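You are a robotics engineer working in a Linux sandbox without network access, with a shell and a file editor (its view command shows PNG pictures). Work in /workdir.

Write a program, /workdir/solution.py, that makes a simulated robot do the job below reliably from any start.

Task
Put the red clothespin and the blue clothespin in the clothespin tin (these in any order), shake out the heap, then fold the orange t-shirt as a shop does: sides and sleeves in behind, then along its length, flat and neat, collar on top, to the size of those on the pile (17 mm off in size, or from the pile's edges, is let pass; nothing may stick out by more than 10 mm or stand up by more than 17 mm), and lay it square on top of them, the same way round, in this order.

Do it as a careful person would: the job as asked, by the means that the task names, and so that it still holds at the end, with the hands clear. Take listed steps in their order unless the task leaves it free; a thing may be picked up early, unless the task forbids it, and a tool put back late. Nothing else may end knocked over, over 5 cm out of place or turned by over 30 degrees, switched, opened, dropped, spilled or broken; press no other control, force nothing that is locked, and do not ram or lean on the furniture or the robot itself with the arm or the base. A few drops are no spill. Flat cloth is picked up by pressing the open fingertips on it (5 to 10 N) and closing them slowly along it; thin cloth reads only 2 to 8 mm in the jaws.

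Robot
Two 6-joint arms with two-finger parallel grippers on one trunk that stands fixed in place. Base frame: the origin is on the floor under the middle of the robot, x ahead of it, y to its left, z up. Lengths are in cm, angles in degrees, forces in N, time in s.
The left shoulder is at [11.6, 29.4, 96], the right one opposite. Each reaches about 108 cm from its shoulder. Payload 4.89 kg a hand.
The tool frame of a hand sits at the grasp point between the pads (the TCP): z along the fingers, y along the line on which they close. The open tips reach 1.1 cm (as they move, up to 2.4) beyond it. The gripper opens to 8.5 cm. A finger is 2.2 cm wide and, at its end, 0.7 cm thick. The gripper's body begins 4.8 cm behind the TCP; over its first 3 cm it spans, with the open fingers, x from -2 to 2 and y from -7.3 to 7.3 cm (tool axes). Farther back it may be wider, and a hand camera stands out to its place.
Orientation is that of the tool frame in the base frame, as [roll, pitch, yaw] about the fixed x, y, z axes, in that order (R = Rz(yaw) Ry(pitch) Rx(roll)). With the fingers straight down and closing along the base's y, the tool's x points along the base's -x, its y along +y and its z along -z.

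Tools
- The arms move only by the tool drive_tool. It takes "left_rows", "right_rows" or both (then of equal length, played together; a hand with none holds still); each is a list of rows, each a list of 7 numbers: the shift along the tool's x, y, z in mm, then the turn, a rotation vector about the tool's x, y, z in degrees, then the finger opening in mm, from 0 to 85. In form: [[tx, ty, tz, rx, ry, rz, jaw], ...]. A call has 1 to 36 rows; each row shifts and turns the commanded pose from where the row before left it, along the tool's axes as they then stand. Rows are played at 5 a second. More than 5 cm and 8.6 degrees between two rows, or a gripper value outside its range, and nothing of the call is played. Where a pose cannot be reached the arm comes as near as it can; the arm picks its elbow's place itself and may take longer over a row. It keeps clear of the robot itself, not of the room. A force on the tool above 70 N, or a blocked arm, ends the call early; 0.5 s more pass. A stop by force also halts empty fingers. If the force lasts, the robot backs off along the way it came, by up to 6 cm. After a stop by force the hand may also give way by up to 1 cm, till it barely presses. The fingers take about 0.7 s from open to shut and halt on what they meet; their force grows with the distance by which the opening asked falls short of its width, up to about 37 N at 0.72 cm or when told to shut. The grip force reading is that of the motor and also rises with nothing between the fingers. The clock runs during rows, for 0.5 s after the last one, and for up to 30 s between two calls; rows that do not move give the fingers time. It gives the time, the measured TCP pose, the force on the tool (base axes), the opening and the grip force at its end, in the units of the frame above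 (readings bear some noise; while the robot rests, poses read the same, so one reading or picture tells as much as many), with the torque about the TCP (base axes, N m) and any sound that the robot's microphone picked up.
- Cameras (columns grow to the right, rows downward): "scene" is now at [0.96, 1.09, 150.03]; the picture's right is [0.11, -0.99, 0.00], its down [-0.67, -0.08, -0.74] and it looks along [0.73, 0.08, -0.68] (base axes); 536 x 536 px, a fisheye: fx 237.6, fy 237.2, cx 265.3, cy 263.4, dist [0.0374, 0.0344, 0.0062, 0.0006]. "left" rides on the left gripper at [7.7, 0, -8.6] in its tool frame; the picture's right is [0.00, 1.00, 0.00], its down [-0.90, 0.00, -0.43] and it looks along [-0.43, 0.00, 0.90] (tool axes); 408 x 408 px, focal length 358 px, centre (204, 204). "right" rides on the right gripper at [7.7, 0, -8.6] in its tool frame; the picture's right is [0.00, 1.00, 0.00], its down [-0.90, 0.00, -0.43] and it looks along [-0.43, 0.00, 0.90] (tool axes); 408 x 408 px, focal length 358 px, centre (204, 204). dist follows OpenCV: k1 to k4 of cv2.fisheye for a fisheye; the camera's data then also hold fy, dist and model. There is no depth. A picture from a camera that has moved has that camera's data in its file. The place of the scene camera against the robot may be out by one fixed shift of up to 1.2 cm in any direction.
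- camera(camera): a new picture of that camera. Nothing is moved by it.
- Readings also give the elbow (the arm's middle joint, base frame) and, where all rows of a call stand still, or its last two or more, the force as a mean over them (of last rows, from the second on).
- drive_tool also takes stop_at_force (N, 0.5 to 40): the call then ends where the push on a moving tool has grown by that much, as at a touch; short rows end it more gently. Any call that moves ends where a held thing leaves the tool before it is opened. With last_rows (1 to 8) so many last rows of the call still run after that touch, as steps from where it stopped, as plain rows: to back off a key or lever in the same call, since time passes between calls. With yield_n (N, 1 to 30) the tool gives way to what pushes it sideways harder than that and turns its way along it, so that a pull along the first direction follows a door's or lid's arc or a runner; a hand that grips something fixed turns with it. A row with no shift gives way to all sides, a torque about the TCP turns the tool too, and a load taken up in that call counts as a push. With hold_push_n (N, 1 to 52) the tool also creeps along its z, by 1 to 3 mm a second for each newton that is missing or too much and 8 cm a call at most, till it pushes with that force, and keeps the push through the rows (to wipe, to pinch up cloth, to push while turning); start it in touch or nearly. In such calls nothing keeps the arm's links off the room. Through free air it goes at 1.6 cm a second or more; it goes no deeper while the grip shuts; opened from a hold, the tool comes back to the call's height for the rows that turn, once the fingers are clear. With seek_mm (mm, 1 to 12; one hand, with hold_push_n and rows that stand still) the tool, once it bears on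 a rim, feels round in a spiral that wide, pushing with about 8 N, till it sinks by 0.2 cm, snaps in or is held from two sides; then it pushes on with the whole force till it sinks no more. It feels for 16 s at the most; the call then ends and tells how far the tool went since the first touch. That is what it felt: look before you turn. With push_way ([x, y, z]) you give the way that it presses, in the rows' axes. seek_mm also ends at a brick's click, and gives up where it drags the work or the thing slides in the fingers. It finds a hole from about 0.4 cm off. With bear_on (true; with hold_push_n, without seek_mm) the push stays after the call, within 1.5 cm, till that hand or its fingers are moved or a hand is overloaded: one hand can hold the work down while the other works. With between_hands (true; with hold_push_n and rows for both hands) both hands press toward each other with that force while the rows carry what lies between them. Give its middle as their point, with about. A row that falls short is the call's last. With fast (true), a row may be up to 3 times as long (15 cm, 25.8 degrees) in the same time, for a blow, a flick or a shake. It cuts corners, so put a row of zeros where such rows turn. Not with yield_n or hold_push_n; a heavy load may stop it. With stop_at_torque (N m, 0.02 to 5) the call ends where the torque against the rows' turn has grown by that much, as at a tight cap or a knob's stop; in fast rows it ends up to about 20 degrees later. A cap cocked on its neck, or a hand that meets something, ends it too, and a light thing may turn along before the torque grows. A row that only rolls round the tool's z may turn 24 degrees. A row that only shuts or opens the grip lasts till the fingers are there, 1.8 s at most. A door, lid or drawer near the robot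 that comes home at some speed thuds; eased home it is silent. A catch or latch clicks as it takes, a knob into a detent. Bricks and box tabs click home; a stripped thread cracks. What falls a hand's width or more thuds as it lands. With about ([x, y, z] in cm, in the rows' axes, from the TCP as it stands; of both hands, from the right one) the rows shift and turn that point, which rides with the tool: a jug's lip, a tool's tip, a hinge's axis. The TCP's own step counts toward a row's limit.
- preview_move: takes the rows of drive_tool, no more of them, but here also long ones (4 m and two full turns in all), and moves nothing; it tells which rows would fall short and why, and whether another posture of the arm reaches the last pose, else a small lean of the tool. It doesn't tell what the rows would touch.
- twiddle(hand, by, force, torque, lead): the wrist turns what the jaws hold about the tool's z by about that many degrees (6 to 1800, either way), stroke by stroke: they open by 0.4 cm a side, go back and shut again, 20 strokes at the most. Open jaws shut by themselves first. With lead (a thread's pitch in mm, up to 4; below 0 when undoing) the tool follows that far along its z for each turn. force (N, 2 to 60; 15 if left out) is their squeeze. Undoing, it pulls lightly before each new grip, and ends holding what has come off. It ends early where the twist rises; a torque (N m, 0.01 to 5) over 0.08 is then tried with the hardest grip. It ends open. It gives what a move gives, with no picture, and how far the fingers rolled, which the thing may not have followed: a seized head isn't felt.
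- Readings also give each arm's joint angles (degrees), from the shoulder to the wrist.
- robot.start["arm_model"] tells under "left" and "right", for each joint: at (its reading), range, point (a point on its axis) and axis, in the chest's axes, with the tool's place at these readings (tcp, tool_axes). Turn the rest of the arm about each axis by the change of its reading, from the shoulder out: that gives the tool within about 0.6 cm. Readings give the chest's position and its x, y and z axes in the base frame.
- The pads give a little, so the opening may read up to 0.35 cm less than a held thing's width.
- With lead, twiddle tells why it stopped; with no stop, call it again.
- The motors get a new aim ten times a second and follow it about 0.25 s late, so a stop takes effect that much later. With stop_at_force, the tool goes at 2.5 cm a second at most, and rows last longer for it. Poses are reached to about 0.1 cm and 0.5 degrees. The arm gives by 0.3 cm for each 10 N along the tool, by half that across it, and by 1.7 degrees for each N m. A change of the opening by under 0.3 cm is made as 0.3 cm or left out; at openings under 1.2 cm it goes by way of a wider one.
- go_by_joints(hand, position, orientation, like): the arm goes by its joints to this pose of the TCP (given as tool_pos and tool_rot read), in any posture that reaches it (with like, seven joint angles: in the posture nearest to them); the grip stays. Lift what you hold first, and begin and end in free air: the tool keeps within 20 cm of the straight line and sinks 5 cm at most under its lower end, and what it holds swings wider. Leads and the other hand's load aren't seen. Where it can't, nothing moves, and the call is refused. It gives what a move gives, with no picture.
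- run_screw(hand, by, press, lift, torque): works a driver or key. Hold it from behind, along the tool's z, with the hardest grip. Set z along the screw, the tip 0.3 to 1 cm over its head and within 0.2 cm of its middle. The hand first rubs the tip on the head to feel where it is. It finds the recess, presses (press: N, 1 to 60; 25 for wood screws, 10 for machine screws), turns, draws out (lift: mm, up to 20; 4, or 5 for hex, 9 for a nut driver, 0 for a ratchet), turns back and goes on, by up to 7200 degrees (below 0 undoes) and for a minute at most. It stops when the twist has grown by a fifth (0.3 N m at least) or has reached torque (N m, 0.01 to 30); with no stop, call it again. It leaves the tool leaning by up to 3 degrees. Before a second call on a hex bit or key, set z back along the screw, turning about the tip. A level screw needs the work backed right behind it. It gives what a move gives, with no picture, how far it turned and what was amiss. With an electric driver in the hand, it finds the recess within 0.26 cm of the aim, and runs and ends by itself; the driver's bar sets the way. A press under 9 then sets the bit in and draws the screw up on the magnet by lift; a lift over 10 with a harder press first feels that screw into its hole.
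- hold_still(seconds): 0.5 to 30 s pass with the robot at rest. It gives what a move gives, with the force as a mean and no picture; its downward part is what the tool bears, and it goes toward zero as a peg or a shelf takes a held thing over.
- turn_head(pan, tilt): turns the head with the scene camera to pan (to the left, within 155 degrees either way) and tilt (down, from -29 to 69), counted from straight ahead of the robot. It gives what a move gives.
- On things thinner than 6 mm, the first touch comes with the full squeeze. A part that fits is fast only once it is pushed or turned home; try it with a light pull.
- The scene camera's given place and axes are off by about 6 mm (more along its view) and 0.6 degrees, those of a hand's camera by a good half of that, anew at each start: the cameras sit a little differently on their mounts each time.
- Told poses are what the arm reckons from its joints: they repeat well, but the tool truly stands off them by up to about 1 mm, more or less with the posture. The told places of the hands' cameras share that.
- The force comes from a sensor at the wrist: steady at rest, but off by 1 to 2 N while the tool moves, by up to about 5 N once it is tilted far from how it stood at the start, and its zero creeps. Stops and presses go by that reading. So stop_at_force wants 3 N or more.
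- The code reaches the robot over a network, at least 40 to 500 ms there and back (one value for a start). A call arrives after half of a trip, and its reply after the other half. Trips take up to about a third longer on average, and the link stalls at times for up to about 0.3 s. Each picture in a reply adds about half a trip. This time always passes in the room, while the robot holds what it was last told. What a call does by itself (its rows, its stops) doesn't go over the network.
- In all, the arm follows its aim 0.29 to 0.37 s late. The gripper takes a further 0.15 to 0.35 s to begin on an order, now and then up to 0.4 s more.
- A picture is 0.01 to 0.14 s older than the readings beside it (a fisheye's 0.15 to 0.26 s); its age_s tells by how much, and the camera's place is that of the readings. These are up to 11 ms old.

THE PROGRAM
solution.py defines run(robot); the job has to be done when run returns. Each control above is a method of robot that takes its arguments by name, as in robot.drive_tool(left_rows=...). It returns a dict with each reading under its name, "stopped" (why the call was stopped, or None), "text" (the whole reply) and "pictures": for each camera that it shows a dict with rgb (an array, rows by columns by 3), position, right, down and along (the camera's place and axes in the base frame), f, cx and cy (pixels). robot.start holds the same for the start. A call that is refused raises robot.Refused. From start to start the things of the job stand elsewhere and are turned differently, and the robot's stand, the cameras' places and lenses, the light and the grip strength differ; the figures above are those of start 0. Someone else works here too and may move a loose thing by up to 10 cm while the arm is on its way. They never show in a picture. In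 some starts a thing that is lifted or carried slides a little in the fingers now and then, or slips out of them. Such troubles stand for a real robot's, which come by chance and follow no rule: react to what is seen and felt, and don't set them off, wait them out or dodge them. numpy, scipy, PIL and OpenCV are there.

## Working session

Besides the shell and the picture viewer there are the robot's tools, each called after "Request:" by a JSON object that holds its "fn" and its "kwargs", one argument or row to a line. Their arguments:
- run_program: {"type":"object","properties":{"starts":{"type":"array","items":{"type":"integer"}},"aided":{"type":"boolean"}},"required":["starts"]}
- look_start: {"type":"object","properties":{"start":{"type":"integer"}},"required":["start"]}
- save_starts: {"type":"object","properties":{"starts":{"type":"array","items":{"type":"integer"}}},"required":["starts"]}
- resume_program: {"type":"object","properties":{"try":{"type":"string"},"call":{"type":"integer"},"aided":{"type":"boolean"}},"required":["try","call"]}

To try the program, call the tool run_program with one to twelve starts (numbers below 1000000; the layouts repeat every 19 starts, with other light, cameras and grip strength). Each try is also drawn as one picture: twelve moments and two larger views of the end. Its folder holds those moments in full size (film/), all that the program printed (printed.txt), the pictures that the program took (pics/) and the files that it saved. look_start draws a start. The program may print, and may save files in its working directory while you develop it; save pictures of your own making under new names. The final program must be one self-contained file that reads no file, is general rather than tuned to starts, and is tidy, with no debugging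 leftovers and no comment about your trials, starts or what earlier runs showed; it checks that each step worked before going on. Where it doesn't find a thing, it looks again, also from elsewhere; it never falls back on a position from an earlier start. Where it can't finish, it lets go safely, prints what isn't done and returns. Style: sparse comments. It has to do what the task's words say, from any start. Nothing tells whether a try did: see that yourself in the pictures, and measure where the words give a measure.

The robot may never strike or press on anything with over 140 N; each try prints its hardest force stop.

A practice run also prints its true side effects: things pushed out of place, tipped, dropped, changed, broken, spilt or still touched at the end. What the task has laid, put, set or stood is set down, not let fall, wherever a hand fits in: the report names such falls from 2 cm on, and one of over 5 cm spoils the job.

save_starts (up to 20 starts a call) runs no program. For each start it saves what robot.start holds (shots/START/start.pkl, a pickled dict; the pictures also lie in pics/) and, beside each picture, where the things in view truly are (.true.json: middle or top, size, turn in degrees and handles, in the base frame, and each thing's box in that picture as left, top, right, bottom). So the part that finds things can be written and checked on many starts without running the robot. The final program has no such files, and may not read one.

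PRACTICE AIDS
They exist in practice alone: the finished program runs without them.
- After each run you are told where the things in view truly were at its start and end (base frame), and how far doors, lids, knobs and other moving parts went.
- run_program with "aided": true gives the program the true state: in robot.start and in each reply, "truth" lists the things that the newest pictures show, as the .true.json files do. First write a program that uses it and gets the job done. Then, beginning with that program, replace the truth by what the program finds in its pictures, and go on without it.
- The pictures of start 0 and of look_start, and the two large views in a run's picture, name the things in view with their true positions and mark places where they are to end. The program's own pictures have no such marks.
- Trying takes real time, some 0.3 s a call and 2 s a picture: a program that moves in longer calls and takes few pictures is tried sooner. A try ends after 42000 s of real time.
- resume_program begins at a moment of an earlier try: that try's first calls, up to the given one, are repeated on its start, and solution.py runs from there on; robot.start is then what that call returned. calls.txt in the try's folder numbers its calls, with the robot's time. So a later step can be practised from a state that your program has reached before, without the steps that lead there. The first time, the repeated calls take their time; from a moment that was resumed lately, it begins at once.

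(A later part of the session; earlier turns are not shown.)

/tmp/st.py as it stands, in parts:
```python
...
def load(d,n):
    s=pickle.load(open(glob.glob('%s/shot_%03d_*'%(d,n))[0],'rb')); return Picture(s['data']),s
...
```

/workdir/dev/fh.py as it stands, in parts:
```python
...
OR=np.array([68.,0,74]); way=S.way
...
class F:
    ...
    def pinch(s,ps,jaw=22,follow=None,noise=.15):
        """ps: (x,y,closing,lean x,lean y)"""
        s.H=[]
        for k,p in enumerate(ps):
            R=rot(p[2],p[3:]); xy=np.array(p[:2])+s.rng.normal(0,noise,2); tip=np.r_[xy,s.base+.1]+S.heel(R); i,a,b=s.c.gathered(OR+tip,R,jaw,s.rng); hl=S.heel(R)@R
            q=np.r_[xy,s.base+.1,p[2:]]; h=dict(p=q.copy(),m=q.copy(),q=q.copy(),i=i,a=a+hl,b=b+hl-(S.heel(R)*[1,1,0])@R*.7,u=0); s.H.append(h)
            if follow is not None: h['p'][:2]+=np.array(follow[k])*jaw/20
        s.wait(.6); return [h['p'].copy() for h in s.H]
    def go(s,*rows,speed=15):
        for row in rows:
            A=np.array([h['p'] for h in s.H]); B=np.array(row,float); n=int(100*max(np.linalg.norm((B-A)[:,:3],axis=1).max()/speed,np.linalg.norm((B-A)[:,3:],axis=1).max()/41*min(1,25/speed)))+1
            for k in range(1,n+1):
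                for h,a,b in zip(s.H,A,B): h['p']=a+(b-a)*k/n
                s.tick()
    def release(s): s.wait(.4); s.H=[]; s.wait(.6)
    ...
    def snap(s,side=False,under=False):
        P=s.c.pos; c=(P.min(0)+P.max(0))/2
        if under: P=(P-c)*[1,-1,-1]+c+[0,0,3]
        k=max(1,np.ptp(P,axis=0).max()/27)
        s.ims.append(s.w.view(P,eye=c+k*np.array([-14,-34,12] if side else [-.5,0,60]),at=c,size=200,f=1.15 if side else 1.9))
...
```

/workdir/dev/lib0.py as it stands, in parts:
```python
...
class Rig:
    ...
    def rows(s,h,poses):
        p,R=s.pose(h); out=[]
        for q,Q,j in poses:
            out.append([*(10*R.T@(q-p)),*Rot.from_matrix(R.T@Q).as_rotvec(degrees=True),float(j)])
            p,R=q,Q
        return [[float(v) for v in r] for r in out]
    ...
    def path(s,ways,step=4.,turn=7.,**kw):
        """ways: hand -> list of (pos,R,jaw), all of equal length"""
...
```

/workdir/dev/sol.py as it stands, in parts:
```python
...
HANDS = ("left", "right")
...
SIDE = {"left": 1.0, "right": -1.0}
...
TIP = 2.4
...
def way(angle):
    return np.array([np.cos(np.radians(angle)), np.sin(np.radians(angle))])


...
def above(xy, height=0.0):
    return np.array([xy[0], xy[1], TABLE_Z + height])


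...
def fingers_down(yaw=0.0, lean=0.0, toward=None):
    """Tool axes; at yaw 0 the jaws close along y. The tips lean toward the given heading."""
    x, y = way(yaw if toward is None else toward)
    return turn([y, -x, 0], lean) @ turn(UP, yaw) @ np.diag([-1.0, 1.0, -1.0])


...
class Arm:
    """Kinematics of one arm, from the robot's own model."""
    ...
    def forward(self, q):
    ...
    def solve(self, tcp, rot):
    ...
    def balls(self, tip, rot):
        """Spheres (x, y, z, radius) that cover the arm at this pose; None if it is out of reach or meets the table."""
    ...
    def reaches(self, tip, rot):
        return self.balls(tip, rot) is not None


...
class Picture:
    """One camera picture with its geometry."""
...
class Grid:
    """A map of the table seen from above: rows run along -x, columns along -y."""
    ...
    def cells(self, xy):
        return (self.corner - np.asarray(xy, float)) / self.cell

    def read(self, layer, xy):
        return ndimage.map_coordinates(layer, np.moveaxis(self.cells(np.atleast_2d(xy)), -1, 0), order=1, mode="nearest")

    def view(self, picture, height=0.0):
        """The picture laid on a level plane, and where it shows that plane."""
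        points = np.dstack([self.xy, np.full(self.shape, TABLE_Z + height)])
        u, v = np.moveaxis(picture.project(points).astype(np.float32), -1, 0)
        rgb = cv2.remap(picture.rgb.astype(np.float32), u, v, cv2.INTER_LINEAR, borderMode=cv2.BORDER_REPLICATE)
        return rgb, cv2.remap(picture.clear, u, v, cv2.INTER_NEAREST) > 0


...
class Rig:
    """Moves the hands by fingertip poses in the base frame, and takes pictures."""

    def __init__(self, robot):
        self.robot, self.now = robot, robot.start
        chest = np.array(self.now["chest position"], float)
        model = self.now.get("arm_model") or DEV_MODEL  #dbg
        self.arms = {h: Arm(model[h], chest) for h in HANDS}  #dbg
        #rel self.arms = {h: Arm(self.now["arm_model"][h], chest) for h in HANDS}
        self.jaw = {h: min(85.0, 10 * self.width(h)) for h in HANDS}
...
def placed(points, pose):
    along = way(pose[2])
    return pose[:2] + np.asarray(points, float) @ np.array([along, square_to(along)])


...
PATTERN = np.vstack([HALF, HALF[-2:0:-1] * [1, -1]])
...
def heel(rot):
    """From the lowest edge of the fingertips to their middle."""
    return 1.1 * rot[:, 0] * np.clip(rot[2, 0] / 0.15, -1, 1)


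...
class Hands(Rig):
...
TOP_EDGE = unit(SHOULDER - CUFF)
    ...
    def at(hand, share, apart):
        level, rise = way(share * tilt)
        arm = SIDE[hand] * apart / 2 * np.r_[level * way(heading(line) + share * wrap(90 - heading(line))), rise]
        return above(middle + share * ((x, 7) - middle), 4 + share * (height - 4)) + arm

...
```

View /tmp/o.png

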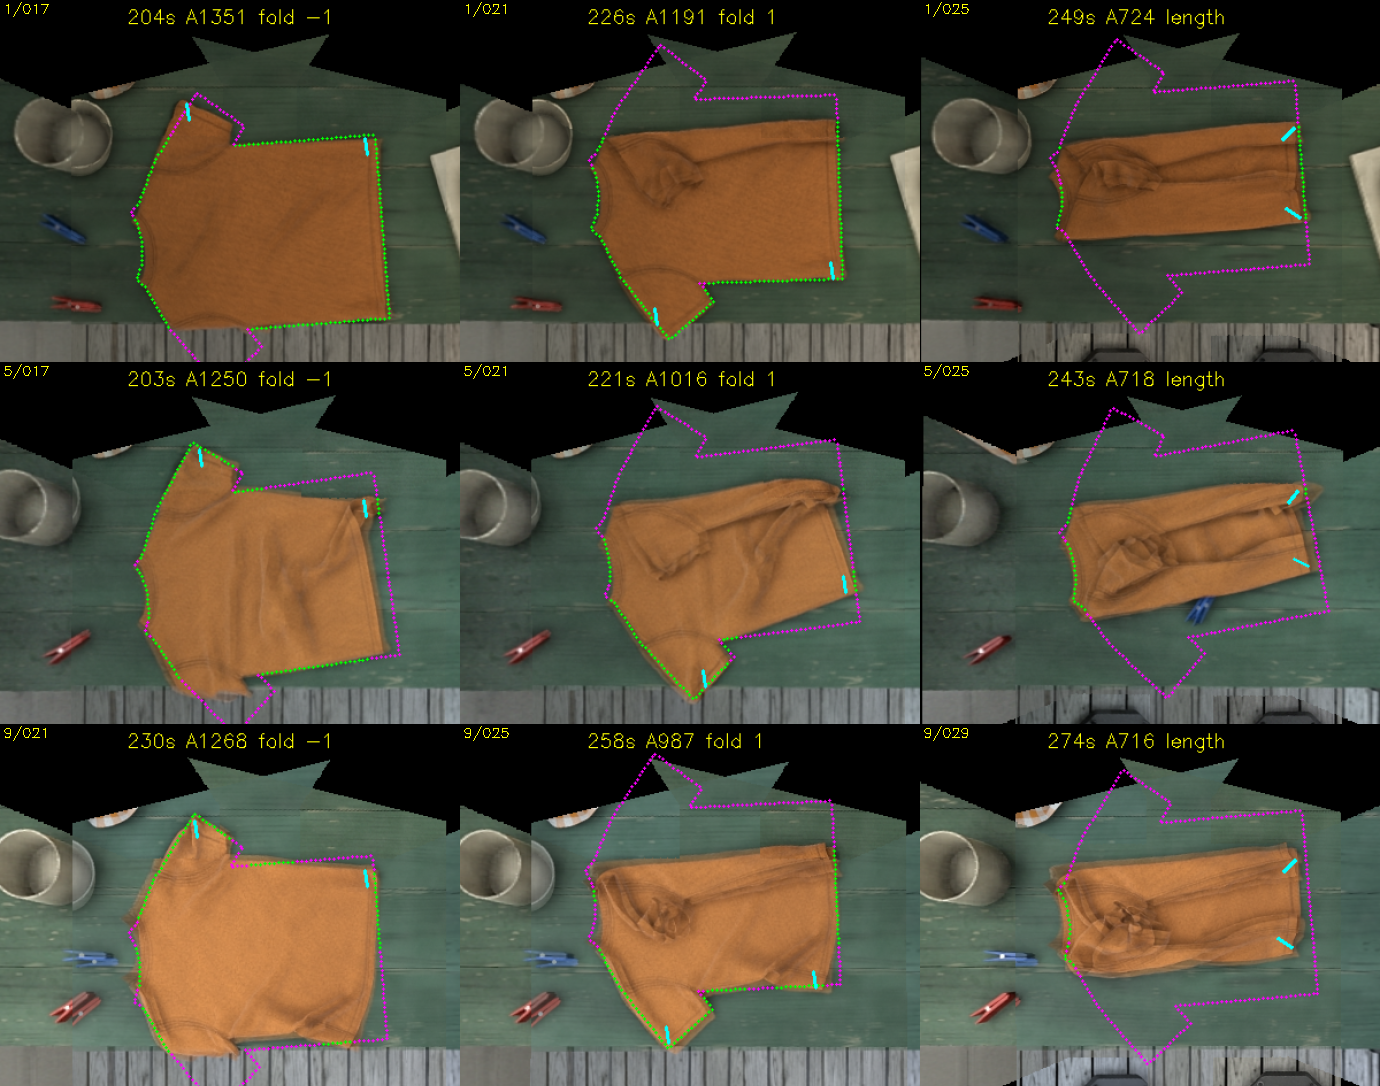

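```bash
cd /workdir/runs; ls 008_start5/pics/*.png | sed -n 20,34p | tr '\n' ' '; python3 - <<'E'
import cv2,numpy as np,glob
def im(f,crop=None,s=1):
    i=cv2.imread(f)
    if crop: x,y,w=crop; i=cv2.resize(i[y:y+w,x:x+w],(408,408),interpolation=cv2.INTER_CUBIC)
    cv2.putText(i,f[9:-4],(3,13),0,.45,(0,255,255)); return i
a='008_start1/pics/'
f5=sorted(glob.glob('008_start5/pics/*.png')); k=f5.index('008_start5/pics/118_left.png')
r1=[im(a+'107_left.png'),im(a+'108_right.png'),im(a+'111_left.png',(130,40,200)),im(a+'122_left.png')]
r2=[im(f5[k-6]),im(f5[k-4],(130,40,200)),im(f5[k-2]),im(a+'126_left.png',(150,40,200))]
cv2.imwrite('/tmp/o.png',np.vstack([np.hstack(r1),np.hstack(r2)]))
E
sed -n 151,194p 008_start1/log.txt | cut -c1-420
```

```text
008_start5/pics/097_right.png 008_start5/pics/103_left.png 008_start5/pics/104_right.png 008_start5/pics/107_left.png 008_start5/pics/108_right.png 008_start5/pics/114_left.png 008_start5/pics/115_right.png 008_start5/pics/118_left.png 008_start5/pics/119_right.png 008_start5/pics/125_left.png 008_start5/pics/126_right.png 008_start5/pics/131_left.png 008_start5/pics/132_right.png 008_start5/pics/134_right.png 008_start5/pics/136_right.png SIGHT 17 1351 True fold -1
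FOLD {'left': [([94.6, 21.3, 75.1], [1.0, -8.0], -85), ([105.0, 21.0, 75.0], [21.0, -18.0], -85), ([100.4, 20.6, 80.9], [17.0, -6.0], -85), ([91.9, 20.0, 83.0], [18.0, -3.0], -85), ([83.5, 19.3, 80.9], [29.0, 1.0], -85), ([78.9, 18.9, 75.8], [35.0, 3.0], -85), ([75.9, 18.7, 76.1], [35.0, 3.0], -85), ([75.4, 18.7, 80.8], [35.0, 3.0], -85)], 'right': [([88.5, -8.7, 75.0], [0.0, 0.0], 95), ([97.8, -8.0, 75.0], [20.0, 0.
[208.3|5134]   drive11  left [94.52, 21.57, 81.97] [-179.9, 8.0, 94.5] F [0.3, 0.2, 0.2] w 2.24 0.0
[208.3|5134]   drive11  right [89.66, -8.59, 81.99] [180.0, -0.1, -85.5] F [-0.2, 0.4, -0.4] w 2.2 0.0
[209.8|5150]   drive4  left [95.73, 21.43, 74.31] [-179.9, 8.0, 94.5] F [0.1, 0.1, 2.6] w 2.24 0.1
[209.8|5150]   drive4  right [89.63, -8.58, 74.24] [-179.9, -0.1, -85.5] F [-0.5, -0.1, 2.7] w 2.2 0.1
[216.6|5310]   drive6  left [94.69, 21.32, 74.3] [179.9, 7.9, 94.5] F [1.5, 0.7, 4.2] w 0.2 42.6
[216.6|5310]   drive6  right [88.63, -8.62, 74.21] [-179.8, 0.1, -85.5] F [1.0, -0.6, 5.6] w 0.2 43.3
[220.9|5474]   drive18  left [78.78, 18.94, 75.75] [145.2, 0.0, 94.7] F [-0.3, -0.2, -0.8] w 0.16 42.8
[220.9|5474]   drive18  right [90.48, -8.57, 75.77] [-145.2, -0.1, -85.6] F [0.6, 1.0, -1.4] w 0.2 43.3
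  shot 17 left ([[90.2, -10.1, 76.4], [66.3, -11.2, 74.4], [56.4, 20.2, 74.4], [79.8, 20.2, 76.6]], [80.5, 30.8, 74.3], 0.79, 77.2)
  shot 18 right ([[90.2, -10.1, 76.4], [66.3, -11.2, 74.4], [56.4, 20.2, 74.4], [79.8, 20.2, 76.6]], [80.5, 30.8, 74.3], 0.79, 77.2)
[223.2|5518]   drive6  left [75.37, 18.58, 80.82] [145.1, 0.0, 94.3] F [-0.5, -0.4, -0.7] w 1.76 0.0
[223.2|5518]   drive6  right [87.04, -8.79, 80.74] [-144.7, 0.0, -85.6] F [0.2, 1.5, -1.3] w 1.8 0.1
[226.2|5526]   drive10  left [69.93, 30.8, 119.95] [179.8, 0.2, 90.0] F [0.0, 0.1, 0.2] w 8.52 0.0
[226.2|5526]   drive10  right [70.1, -10.8, 120.11] [-180.0, 0.1, -89.8] F [-0.9, -0.3, -0.5] w 8.52 0.1
  shot 19 left ([[89.9, -10.2, 75.7], [66.3, -11.2, 74.4], [56.4, 20.2, 74.4], [79.6, 19.9, 76.2]], [80.5, 30.8, 74.3], 0.79, 76.8)
  shot 20 right ([[89.9, -10.2, 75.7], [66.3, -11.2, 74.4], [56.4, 20.2, 74.4], [79.6, 19.9, 76.2]], [80.5, 30.8, 74.3], 0.79, 76.8)
SIGHT 21 1191 True 
FAR EDGE off [-3.1, -0.8] [ 82.6 -10.9  91.8]
   corner left [31.  25.1]
   corner right [ 0.3 15.8]
SIGHT 21 1191 True fold 1
FOLD {'left': [([61.1, 21.1, 75.0], [0.0, 0.0], -85), ([61.1, 21.1, 75.0], [0.0, 0.0], -85), ([65.5, 21.5, 80.6], [-6.0, -1.0], -85), ([73.4, 22.2, 82.6], [-17.0, -2.0], -85), ([81.3, 22.8, 80.6], [-29.0, -12.0], -85), ([85.7, 23.2, 76.2], [-15.0, -3.0], -85), ([88.7, 23.5, 76.5], [-15.0, -13.0], -85), ([89.2, 23.5, 81.2], [-15.0, -23.0], -85)], 'right': [([69.1, -9.5, 75.0], [0.0, 0.0], 95), ([69.1, -9.5, 75.0], [0.
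[230.1|5540]   drive9  left [60.01, 21.08, 82.0] [-180.0, -0.1, 94.9] F [-0.1, -0.1, 0.4] w 2.24 0.0
[230.1|5540]   drive9  right [67.96, -9.52, 82.02] [-180.0, 0.0, -85.1] F [0.0, -0.1, -0.1] w 2.2 0.1
[231.6|5569]   drive4  left [59.95, 20.97, 74.19] [179.9, -0.1, 94.9] F [-0.6, 0.7, 6.4] w 2.24 0.0
[231.6|5569]   drive4  right [67.96, -9.63, 74.24] [-180.0, 0.0, -85.1] F [-1.1, 0.1, 5.3] w 2.2 0.0
[234.6|5692]   drive6  left [61.01, 21.06, 74.19] [179.9, 0.1, 94.9] F [-0.8, 0.6, 5.7] w 0.0 34.5
[234.6|5692]   drive6  right [69.12, -9.5, 74.23] [179.9, -0.1, -85.1] F [-2.4, 0.6, 6.5] w 0.24 6.8
[236.5|5773]   drive2  left [60.42, 20.97, 81.99] [-179.7, -0.3, 94.9] F [0.0, 0.0, -0.5] w 2.8 0.1
[238.0|5835]   drive4  left [60.4, 21.04, 74.2] [-179.9, -0.3, 94.9] F [-1.1, 0.5, 4.5] w 2.8 0.1
[240.8|5926]   drive6  left [61.84, 21.11, 74.21] [-180.0, -0.2, 94.9] F [-2.3, -0.2, 7.2] w 0.32 43.0
[244.4|6095]   drive14  left [85.75, 23.24, 76.2] [-164.5, 2.0, 95.3] F [-0.3, 0.4, 0.4] w 0.32 42.8
[244.4|6095]   drive14  right [82.96, -8.27, 76.15] [165.4, 8.2, -86.2] F [-0.9, 0.0, -0.1] w 0.24 6.0
  shot 21 left ([[89.6, -10.0, 75.6], [81.9, -9.5, 76.1], [83.2, 23.4, 75.9], [80.5, 19.9, 75.7]], [79.2, 30.8, 74.3], 0.49, 77.7)
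  shot 22 right ([[89.6, -10.0, 75.6], [81.9, -9.5, 76.2], [83.2, 23.4, 75.9], [80.5, 19.9, 75.7]], [79.2, 30.8, 74.3], 0.49, 77.7)
[247.0|6165]   drive8  left [89.21, 23.57, 81.06] [-162.6, 20.8, 97.9] F [-0.3, 0.6, -0.4] w 1.8 0.0
[247.0|6165]   drive8  right [86.63, -7.96, 81.16] [174.8, -2.4, -84.9] F [-0.3, 0.0, -1.1] w 1.84 0.0
[249.4|6170]   drive8  left [75.54, 27.18, 111.98] [179.9, 0.5, 90.2] F [-0.3, 0.1, -0.5] w 8.52 0.1
[249.4|6170]   drive8  right [75.4, -7.13, 111.9] [-179.8, -0.1, -90.1] F [0.3, 0.4, -0.4] w 8.52 0.0
  shot 23 left ([[89.6, -10.0, 75.6], [83.4, -10.0, 75.8], [83.0, 23.5, 76.2], [80.1, 19.8, 75.7]], [79.2, 30.8, 74.3], 0.49, 77.8)
  shot 24 right ([[89.6, -10.0, 75.6], [83.4, -10.0, 75.8], [83.0, 23.5, 76.2], [80.1, 19.8, 75.7]], [79.2, 30.8, 74.3], 0.49, 77.8)
SIGHT 25 724 True 
```

View /tmp/o.png

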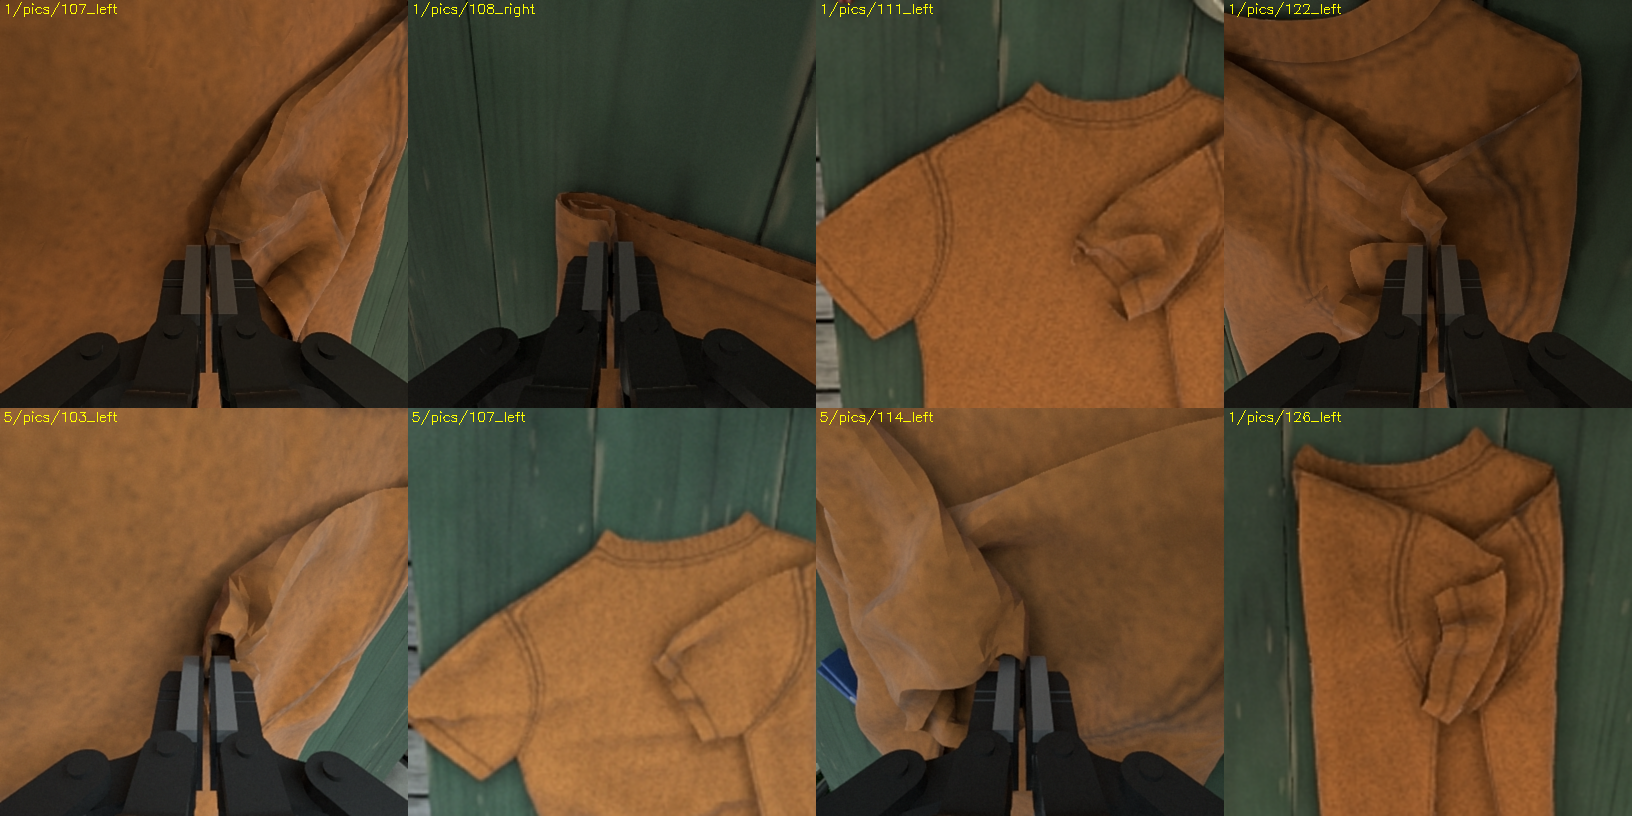

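```bash
cd /workdir; cat > /tmp/g2.py <<'E'
import sys,re,glob,json; sys.path.insert(0,'/workdir/dev')
from sol import *
pat=re.compile(r"\[([\d.]+)\|(\d+)\]\s+(drive\d+|jaws.*?\]) (\{.*?\})? ?(left|right) (\[.*?\]) (\[.*?\]) F")
st=pickle.load(open('/workdir/shots/2/start.pkl','rb')); A={h:Arm(st['arm_model'][h],np.array([0,0,96.])) for h in HANDS}; M=np.full((9,9),99.)
for f in glob.glob('/workdir/runs/00[58]*/log.txt'):
    P={}; Ls=open(f).read().split('\n')
    for i,l in enumerate(Ls):
        m=pat.match(l)
        if not m: continue
        P[m[5]]=(np.array(eval(m[6])),Rotation.from_euler('xyz',eval(m[7]),degrees=True).as_matrix())
        n=pat.match(Ls[i+1])
        if len(P)==2 and not(n and n[1]==m[1]):
            a,b=[A[h].balls(*P[h]) for h in HANDS]
            if a is None or b is None: continue
            D=(np.linalg.norm(a[:,None,:3]-b[:,:3],axis=-1)-a[:,3:]-b[:,3]).reshape(9,9,9,9).min((1,3)); D=np.minimum(D,D.T); meet='meet' in Ls[i+1]
            if not meet: M=np.minimum(M,D)
            elif '008' in f and m[1]=='138.4':
                print(Ls[i-1][:150]); print(l[:150]); print(Ls[i+1]); print(D.round().astype(int))
                for h in HANDS: print(A[h].forward(A[h].solve(P[h][0]-TIP*P[h][1][:,2],P[h][1]))[2].round(1).tolist())
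print(M.round().astype(int))
for k in range(19):
    T={}
    for f in glob.glob('/workdir/shots/%d/pics/*.true.json'%k):
        d=json.load(open(f)); d=d.get('things') if isinstance(d,dict) else d
        T.update({t['name']:t for t in d})
    print(k,[(n[-8:],t.get('centre'),t.get('size'),t.get('yaw')) for n,t in T.items() if 'napkin' in n or 'tin' in n[-4:]],[n for n in T if not any(w in n for w in('napkin','pin','shirt'))])
E
python3 /tmp/g2.py; grep -h "text:" runs/008*/log.txt | cut -c1-260 | sort | uniq -c | sort -rn | head -20
```

```text
[138.4|3345]   drive22  left [86.53, 15.11, 81.86] [-179.9, -0.2, 76.3] F [-0.7, -0.4, 0.1] w 2.63 0.1
[138.4|3345]   drive22  right [59.72, 26.28, 82.1] [179.8, -31.9, 115.4] F [1.3, -0.5, -2.0] w 2.63 0.1
  text: ['right hand out of reach, approached as far as the arm can: row 21 (row 21: the arm would meet the other arm; short by 2.7 cm and 0.0 degrees)']
[[24 23 26 16 16 21 21 26 29]
 [23 23 25 16 15 21 20 26 28]
 [26 25 25 14 10  9 10 16 18]
 [16 16 14 11  8  6 14 15 18]
 [16 15 10  8  8  6 14 13 17]
 [21 21  9  6  6 13 15 13 17]
 [21 20 10 14 14 15 19 15 19]
 [26 26 16 15 13 13 15 14 17]
 [29 28 18 18 17 17 19 17 21]]
[[6.0, 42.0, 96.0], [3.7, 28.4, 96.0], [41.4, 35.4, 118.6], [78.8, 29.2, 108.5], [76.7, 16.7, 108.5], [86.5, 15.0, 98.5]]
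[[6.0, -42.0, 96.0], [-1.6, -30.5, 96.0], [34.7, -22.2, 120.3], [64.3, -2.6, 103.8], [57.3, 8.0, 103.8], [63.4, 18.3, 96.2]]
[[20 19 19  7  6 13 19 18 22]
 [19 19 18  7  6 13 18 18 21]
 [19 18 18 10  6  4  7 12 14]
 [ 7  7 10  7  4  4  7  9  6]
 [ 6  6  6  4 -1 -1  1 -3  1]
 [13 13  4  4 -1 -2  0 -3  1]
 [19 18  7  7  1  0  2  0  3]
 [18 18 12  9 -3 -3  0 -2 -1]
 [22 21 14  6  1  1  3 -1  3]]
0 [] []
1 [] []
2 [] ['laundry board']
3 [] []
4 [] []
5 [] []
6 [('spin tin', [87.0, 43.4, 76.5], [11.0, 11.0, 5.0], -87.0)] []
7 [('spin tin', [84.1, 44.1, 76.5], [11.0, 11.0, 5.0], -65.0)] []
8 [('spin tin', [90.9, 43.0, 76.5], [11.0, 11.0, 5.0], -94.0)] []
9 [] []
10 [] []
11 [] []
12 [('spin tin', [88.5, 45.2, 76.5], [11.0, 11.0, 5.0], -80.0)] []
13 [] []
14 [('spin tin', [88.5, 42.5, 76.5], [11.0, 11.0, 5.0], -114.0)] []
15 [('spin tin', [90.9, 40.2, 76.5], [11.0, 11.0, 5.0], -87.0)] []
16 [('spin tin', [85.2, 43.5, 76.5], [11.0, 11.0, 5.0], -58.0)] []
17 [] []
18 [] []
      2   text: ['right hand out of reach, approached as far as the arm can: row 21 (row 21: the arm would meet the other arm; short by 2.7 cm and 0.0 degrees)']
      2   text: ['right hand out of reach, approached as far as the arm can: row 21 (row 21: the arm would meet the other arm; short by 2.5 cm and 0.0 degrees)']
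```

```bash
cd /workdir; cat > /tmp/n.py <<'E'
import sys; sys.path.insert(0,'/workdir/dev')
from sol import *
ims=[]
g=Grid((54,126,-60,60),.4)
for k in range(19):
    st=pickle.load(open('/workdir/shots/%d/start.pkl'%k,'rb')); im=np.clip(g.view(Picture(st['pictures']['scene']),0.3)[0],0,255).astype(np.uint8)[...,::-1].copy()
    cv2.polylines(im,[np.round(g.cells(placed(PATTERN,np.array([85,-11.5,90.])))[:,::-1]).astype(np.int32)],True,(255,0,255)); cv2.putText(im,str(k),(3,13),0,.45,(0,255,255)); ims.append(im)
ims.append(ims[0]*0)
cv2.imwrite('/tmp/o.png',np.vstack([np.hstack(ims[i:i+5]) for i in range(0,20,5)]))
E
python3 /tmp/n.py
```

```text
(no output)
```

View /tmp/o.png

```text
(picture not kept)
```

```bash
cd /workdir/runs; for k in 0 1 2 3 4 5 6 7 8 9 10 11; do echo -n "$k: "; grep -h "SIGHT.* \(line\|spread\|side.*\|fold -1\)$\|SPAN\|anew" 008_start$k/log.txt | sed 's/SIGHT [0-9]* \([0-9]*\) [TF][a-z]* /| \1 /; s/SPAN \([0-9]*\..\).*/(\1)/; s/Taking hold anew: \(.\{9\}\).*/X\1/' | tr '\n' ' '; echo; done
cd /workdir/dev; cat >> moves.py <<'E'
def LAY2(f,span=28.5,tilt=0,along=2,end=16,span2=None,speed=24,z=3):
    uv=f.c.uv; X=17; side=-1; f.c.set(np.c_[20-side*uv[:,0],uv[:,1]-21,np.full(len(uv),.2)]+OR+f.rng.normal(0,.02,(len(uv),3)))
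    g=S.CUFF+along*S.TOP_EDGE+1.4*np.array([S.TOP_EDGE[1],-S.TOP_EDGE[0]]); pts=[g,np.array([2,14.6])]
    st=f.pinch([(20-side*p[1],p[0]-21,c,0,0) for p,c in zip(pts,(-side*54,0))],26); yaw=[p[3]-side*17+f.rng.normal(0,10) for p in st]
    ln,lead=span*way(tilt); at=lambda x,z,y=0:[(x,y+sd*ln/2,z+sd*lead/2,yw,0,0) for sd,yw in zip((1,-1),yaw)]
    f.go(at(15+f.rng.uniform(-10,10),50,f.rng.uniform(-10,10)),at(0,50),speed=35)
    f.go(at(-6,46),at(0,50),at(-6,46),at(0,50),speed=30); rows=[]; l2,a2=(span2 or span)*way(end); x=X+14.6
    for y,a,yw,last in((ln/2,lead,yaw[0],(x+a2,l2-ln/2)),(-ln/2,0,yaw[1],(x,-ln/2))):
        rows.append([(u,y,zz,yw-tilt,0,0) for u,zz in[(-18,40+a),(-18,4+a),(-8+a,z),(x-3+a,z)]]+[(*last,1,yw-end,0,0)])
    f.go(*zip(*rows),speed=speed); f.release(); f.snap()
    P=f.P; on=P[:,0]>-9; m=uv[on]*[-side,1]; Rm=Rot.align_vectors(np.c_[P[on,:2]-P[on,:2].mean(0),0*m[:,0]],np.c_[m-m.mean(0),0*m[:,0]])[0]; e=np.linalg.norm(Rm.apply(np.c_[m-m.mean(0),0*m[:,0]])[:,:2]-P[on,:2]+P[on,:2].mean(0),axis=1); body=np.abs(m[:,0])<=16
    f.size=lambda:dict(body=np.percentile(e[body],99),sleeve=e[~body].max(),mean=e.mean()*10,turn=Rm.as_rotvec(degrees=True)[2],x=P[:,0].mean()-X,W=np.percentile(e[body],99))
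E
time python3 fh.py moves.py "LAY2(f);LAY2(f,span=30.5);LAY2(f,span=32.5,span2=30);LAY2(f,span=32.5,tilt=8,span2=30);LAY2(f,span=30.5,tilt=-6)" "CASES"
```

```text
0: | 258 line Xthe cloth | 261 line | 531 spread Xthe cloth | 461 spread (41.8) | 754 side -1 up 0 Xthe cloth 
1: | 280 line | 448 line | 389 spread (37.8) | 915 side 1 up 1 Xthe cloth | 477 spread (45.6) | 808 side -1 up 0 (35.2) | 1351 fold -1 
2: | 276 line | 454 line | 491 spread Xthe cloth | 434 spread (51.7) | 989 side 1 up 1 Xout of re | 985 side 1 up 1 Xout of re | 988 side 1 up 1 Xout of re | 986 side 1 up 1 Xout of re | 988 spread (51.7) | 860 side 1 up 1 (33.5) 
3: | 268 line Xthe cloth | 304 line Xthe cloth | 301 line Xthe cloth | 317 line Xthe cloth | 318 line Xthe cloth | 316 line Xthe cloth | 317 line Xthe cloth | 315 line Xthe cloth | 316 line Xthe cloth | 317 line Xthe cloth 
4: | 258 line | 547 line | 459 spread (50.1) | 850 side 1 up 1 Xno clear  | 850 side 1 up 0 Xno clear  | 850 side 1 up 0 Xno clear  | 849 side 1 up 0 Xno clear  | 851 spread (50.1) | 876 side 1 up 1 Xthe cloth | 451 spread (43.2) 
5: | 260 line | 445 line | 542 spread (48.9) | 1031 side 1 up 0 Xthe cloth | 518 spread (51.6) | 885 side -1 up 0 (33.0) | 1250 fold -1 
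6: | 265 line Xthe cloth | 274 line | 519 spread (45.3) | 498 spread (39.8) | 478 line | 457 spread (44.8) | 1129 side -1 up 1 (35.3) 
7: | 265 line Xthe cloth | 461 line | 575 spread (47.1) | 493 spread (41.5) | 1010 side -1 up 0 Xthe cloth | 568 spread (53.0) | 799 side -1 up 0 (33.4) 
8: | 253 line | 430 line | 455 spread (47.1) | 916 side -1 up 1 Xthe cloth | 934 side -1 up 1 Xthe cloth | 431 spread (35.5) | 659 spread (50.7) 
9: | 236 line | 387 line | 460 spread (44.5) | 715 spread (45.1) | 995 side -1 up 0 (30.3) | 1062 side 1 up 0 (35.1) | 949 side -1 up 0 (32.7) | 1268 fold -1 
10: | 245 line | 523 line | 473 spread (44.0) | 740 spread Xthe cloth | 439 spread (46.0) | 745 line | 486 spread (47.5) | 1012 side 1 up 0 (29.2) 
11: | 285 line | 523 line | 550 spread Xthe cloth | 478 spread Xthe cloth | 486 spread (48.3) | 548 line | 545 spread (49.8) 
LAY2(f)
    body 2.7~3.7 sleeve 5.7~1.4 mean 6.5~4.7 turn 6.2~0.3 x 0.1~0.1 W 2.7~3.7 W [2.7, 1.8, 1.1, 0.7, 12.2, 0.5, 0.8, 1.5]
LAY2(f,span=30.5)
    body 0.6~0.3 sleeve 5.9~0.2 mean 2.5~0.6 turn 6.2~0.3 x 0.8~0.1 W 0.6~0.3 W [0.4, 0.7, 0.8, 1.2, 0.3, 0.7, 0.6, 0.4]
LAY2(f,span=32.5,span2=30)
    body 0.6~0.2 sleeve 6.4~0.3 mean 3.2~1.1 turn 5.6~0.4 x 0.5~0.1 W 0.6~0.2 W [0.7, 0.7, 0.6, 0.3, 0.3, 0.7, 0.6, 0.9]
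LAY2(f,span=32.5,tilt=8,span2=30)
    body 0.7~0.3 sleeve 6.3~0.1 mean 3.6~1.1 turn 3.9~0.3 x 0.3~0.1 W 0.7~0.3 W [1.1, 0.4, 0.5, 0.4, 1.2, 0.4, 0.5, 0.8]
LAY2(f,span=30.5,tilt=-6)
    body 1.5~0.7 sleeve 5.8~0.7 mean 3.8~1.4 turn 7.4~0.6 x 1.0~0.2 W 1.5~0.7 W [1.1, 2.9, 0.6, 1.7, 1.3, 1.4, 0.7, 2.2]
real	1m18.036s
user	2m2.626s
sys	0m0.523s
```

View /tmp/o.png

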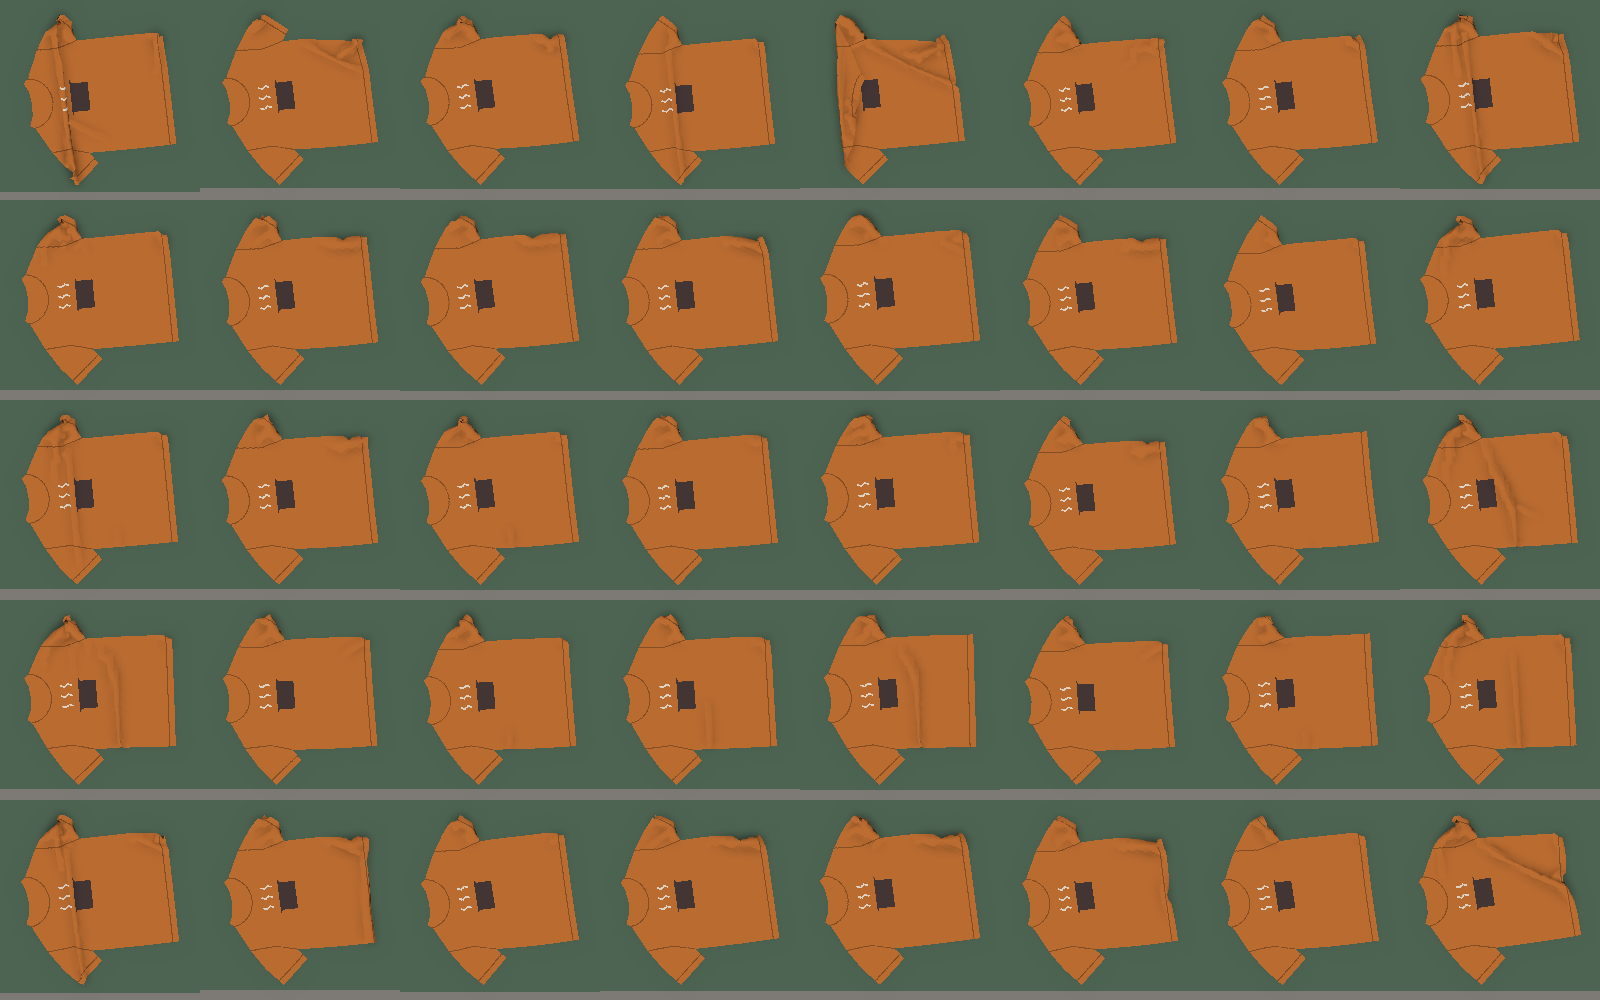

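```bash
cd /workdir/dev; cat > /tmp/r.py <<'E'
import sys; sys.path.insert(0,'/workdir/dev')
from sol import *
st=pickle.load(open('/workdir/shots/2/start.pkl','rb')); A={h:Arm(st['arm_model'][h],np.array([0,0,96.])) for h in HANDS}
print(A['left'].foot)
for H in (46,42,38,34):
    for h in HANDS:
        y=10+SIDE[h]*max(.45*H,15)
        print(H,h,[max([x for x in range(60,100) if A[h].reaches(above((x+1.5,y),H+1),fingers_down(-90*SIDE[h],l,0))]) for l in (0,5,10,15)])
for h,xy in (('left',(108.5,19)),('right',(99.6,-9.5)),('right',(101.6,-7.5))):
    for yaw in range(-150,151,30): print(h,yaw,[l for l in range(-48,49,8) if A[h].reaches(above(xy)+heel(fingers_down(yaw,l)),fingers_down(yaw,l)) and A[h].reaches(above(xy,7)+heel(fingers_down(yaw,l)),fingers_down(yaw,l))])
E
python3 /tmp/r.py
```

```text
[ 6. 42.]
46 left [77, 80, 83, 86]
46 right [71, 74, 77, 80]
42 left [80, 83, 86, 89]
42 right [73, 76, 79, 82]
38 left [82, 85, 88, 91]
38 right [75, 78, 81, 84]
34 left [84, 87, 90, 93]
34 right [77, 80, 83, 86]
left -150 []
left -120 []
left -90 []
left -60 []
left -30 [40]
left 0 [40]
left 30 []
left 60 []
left 90 []
left 120 []
left 150 [-48, -40]
right -150 [-48, -40, -32, -24]
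right -120 [-48, -40, -32]
right -90 []
right -60 []
right -30 [32, 40]
right 0 [24, 32, 40]
right 30 [24, 32, 40]
right 60 [32, 40]
right 90 []
right 120 []
right 150 [-48, -40, -32]
right -150 [-48, -40, -32]
right -120 [-48, -40]
right -90 []
right -60 []
right -30 []
right 0 [32, 40]
right 30 [32, 40]
right 60 [40]
right 90 []
right 120 []
right 150 []
```

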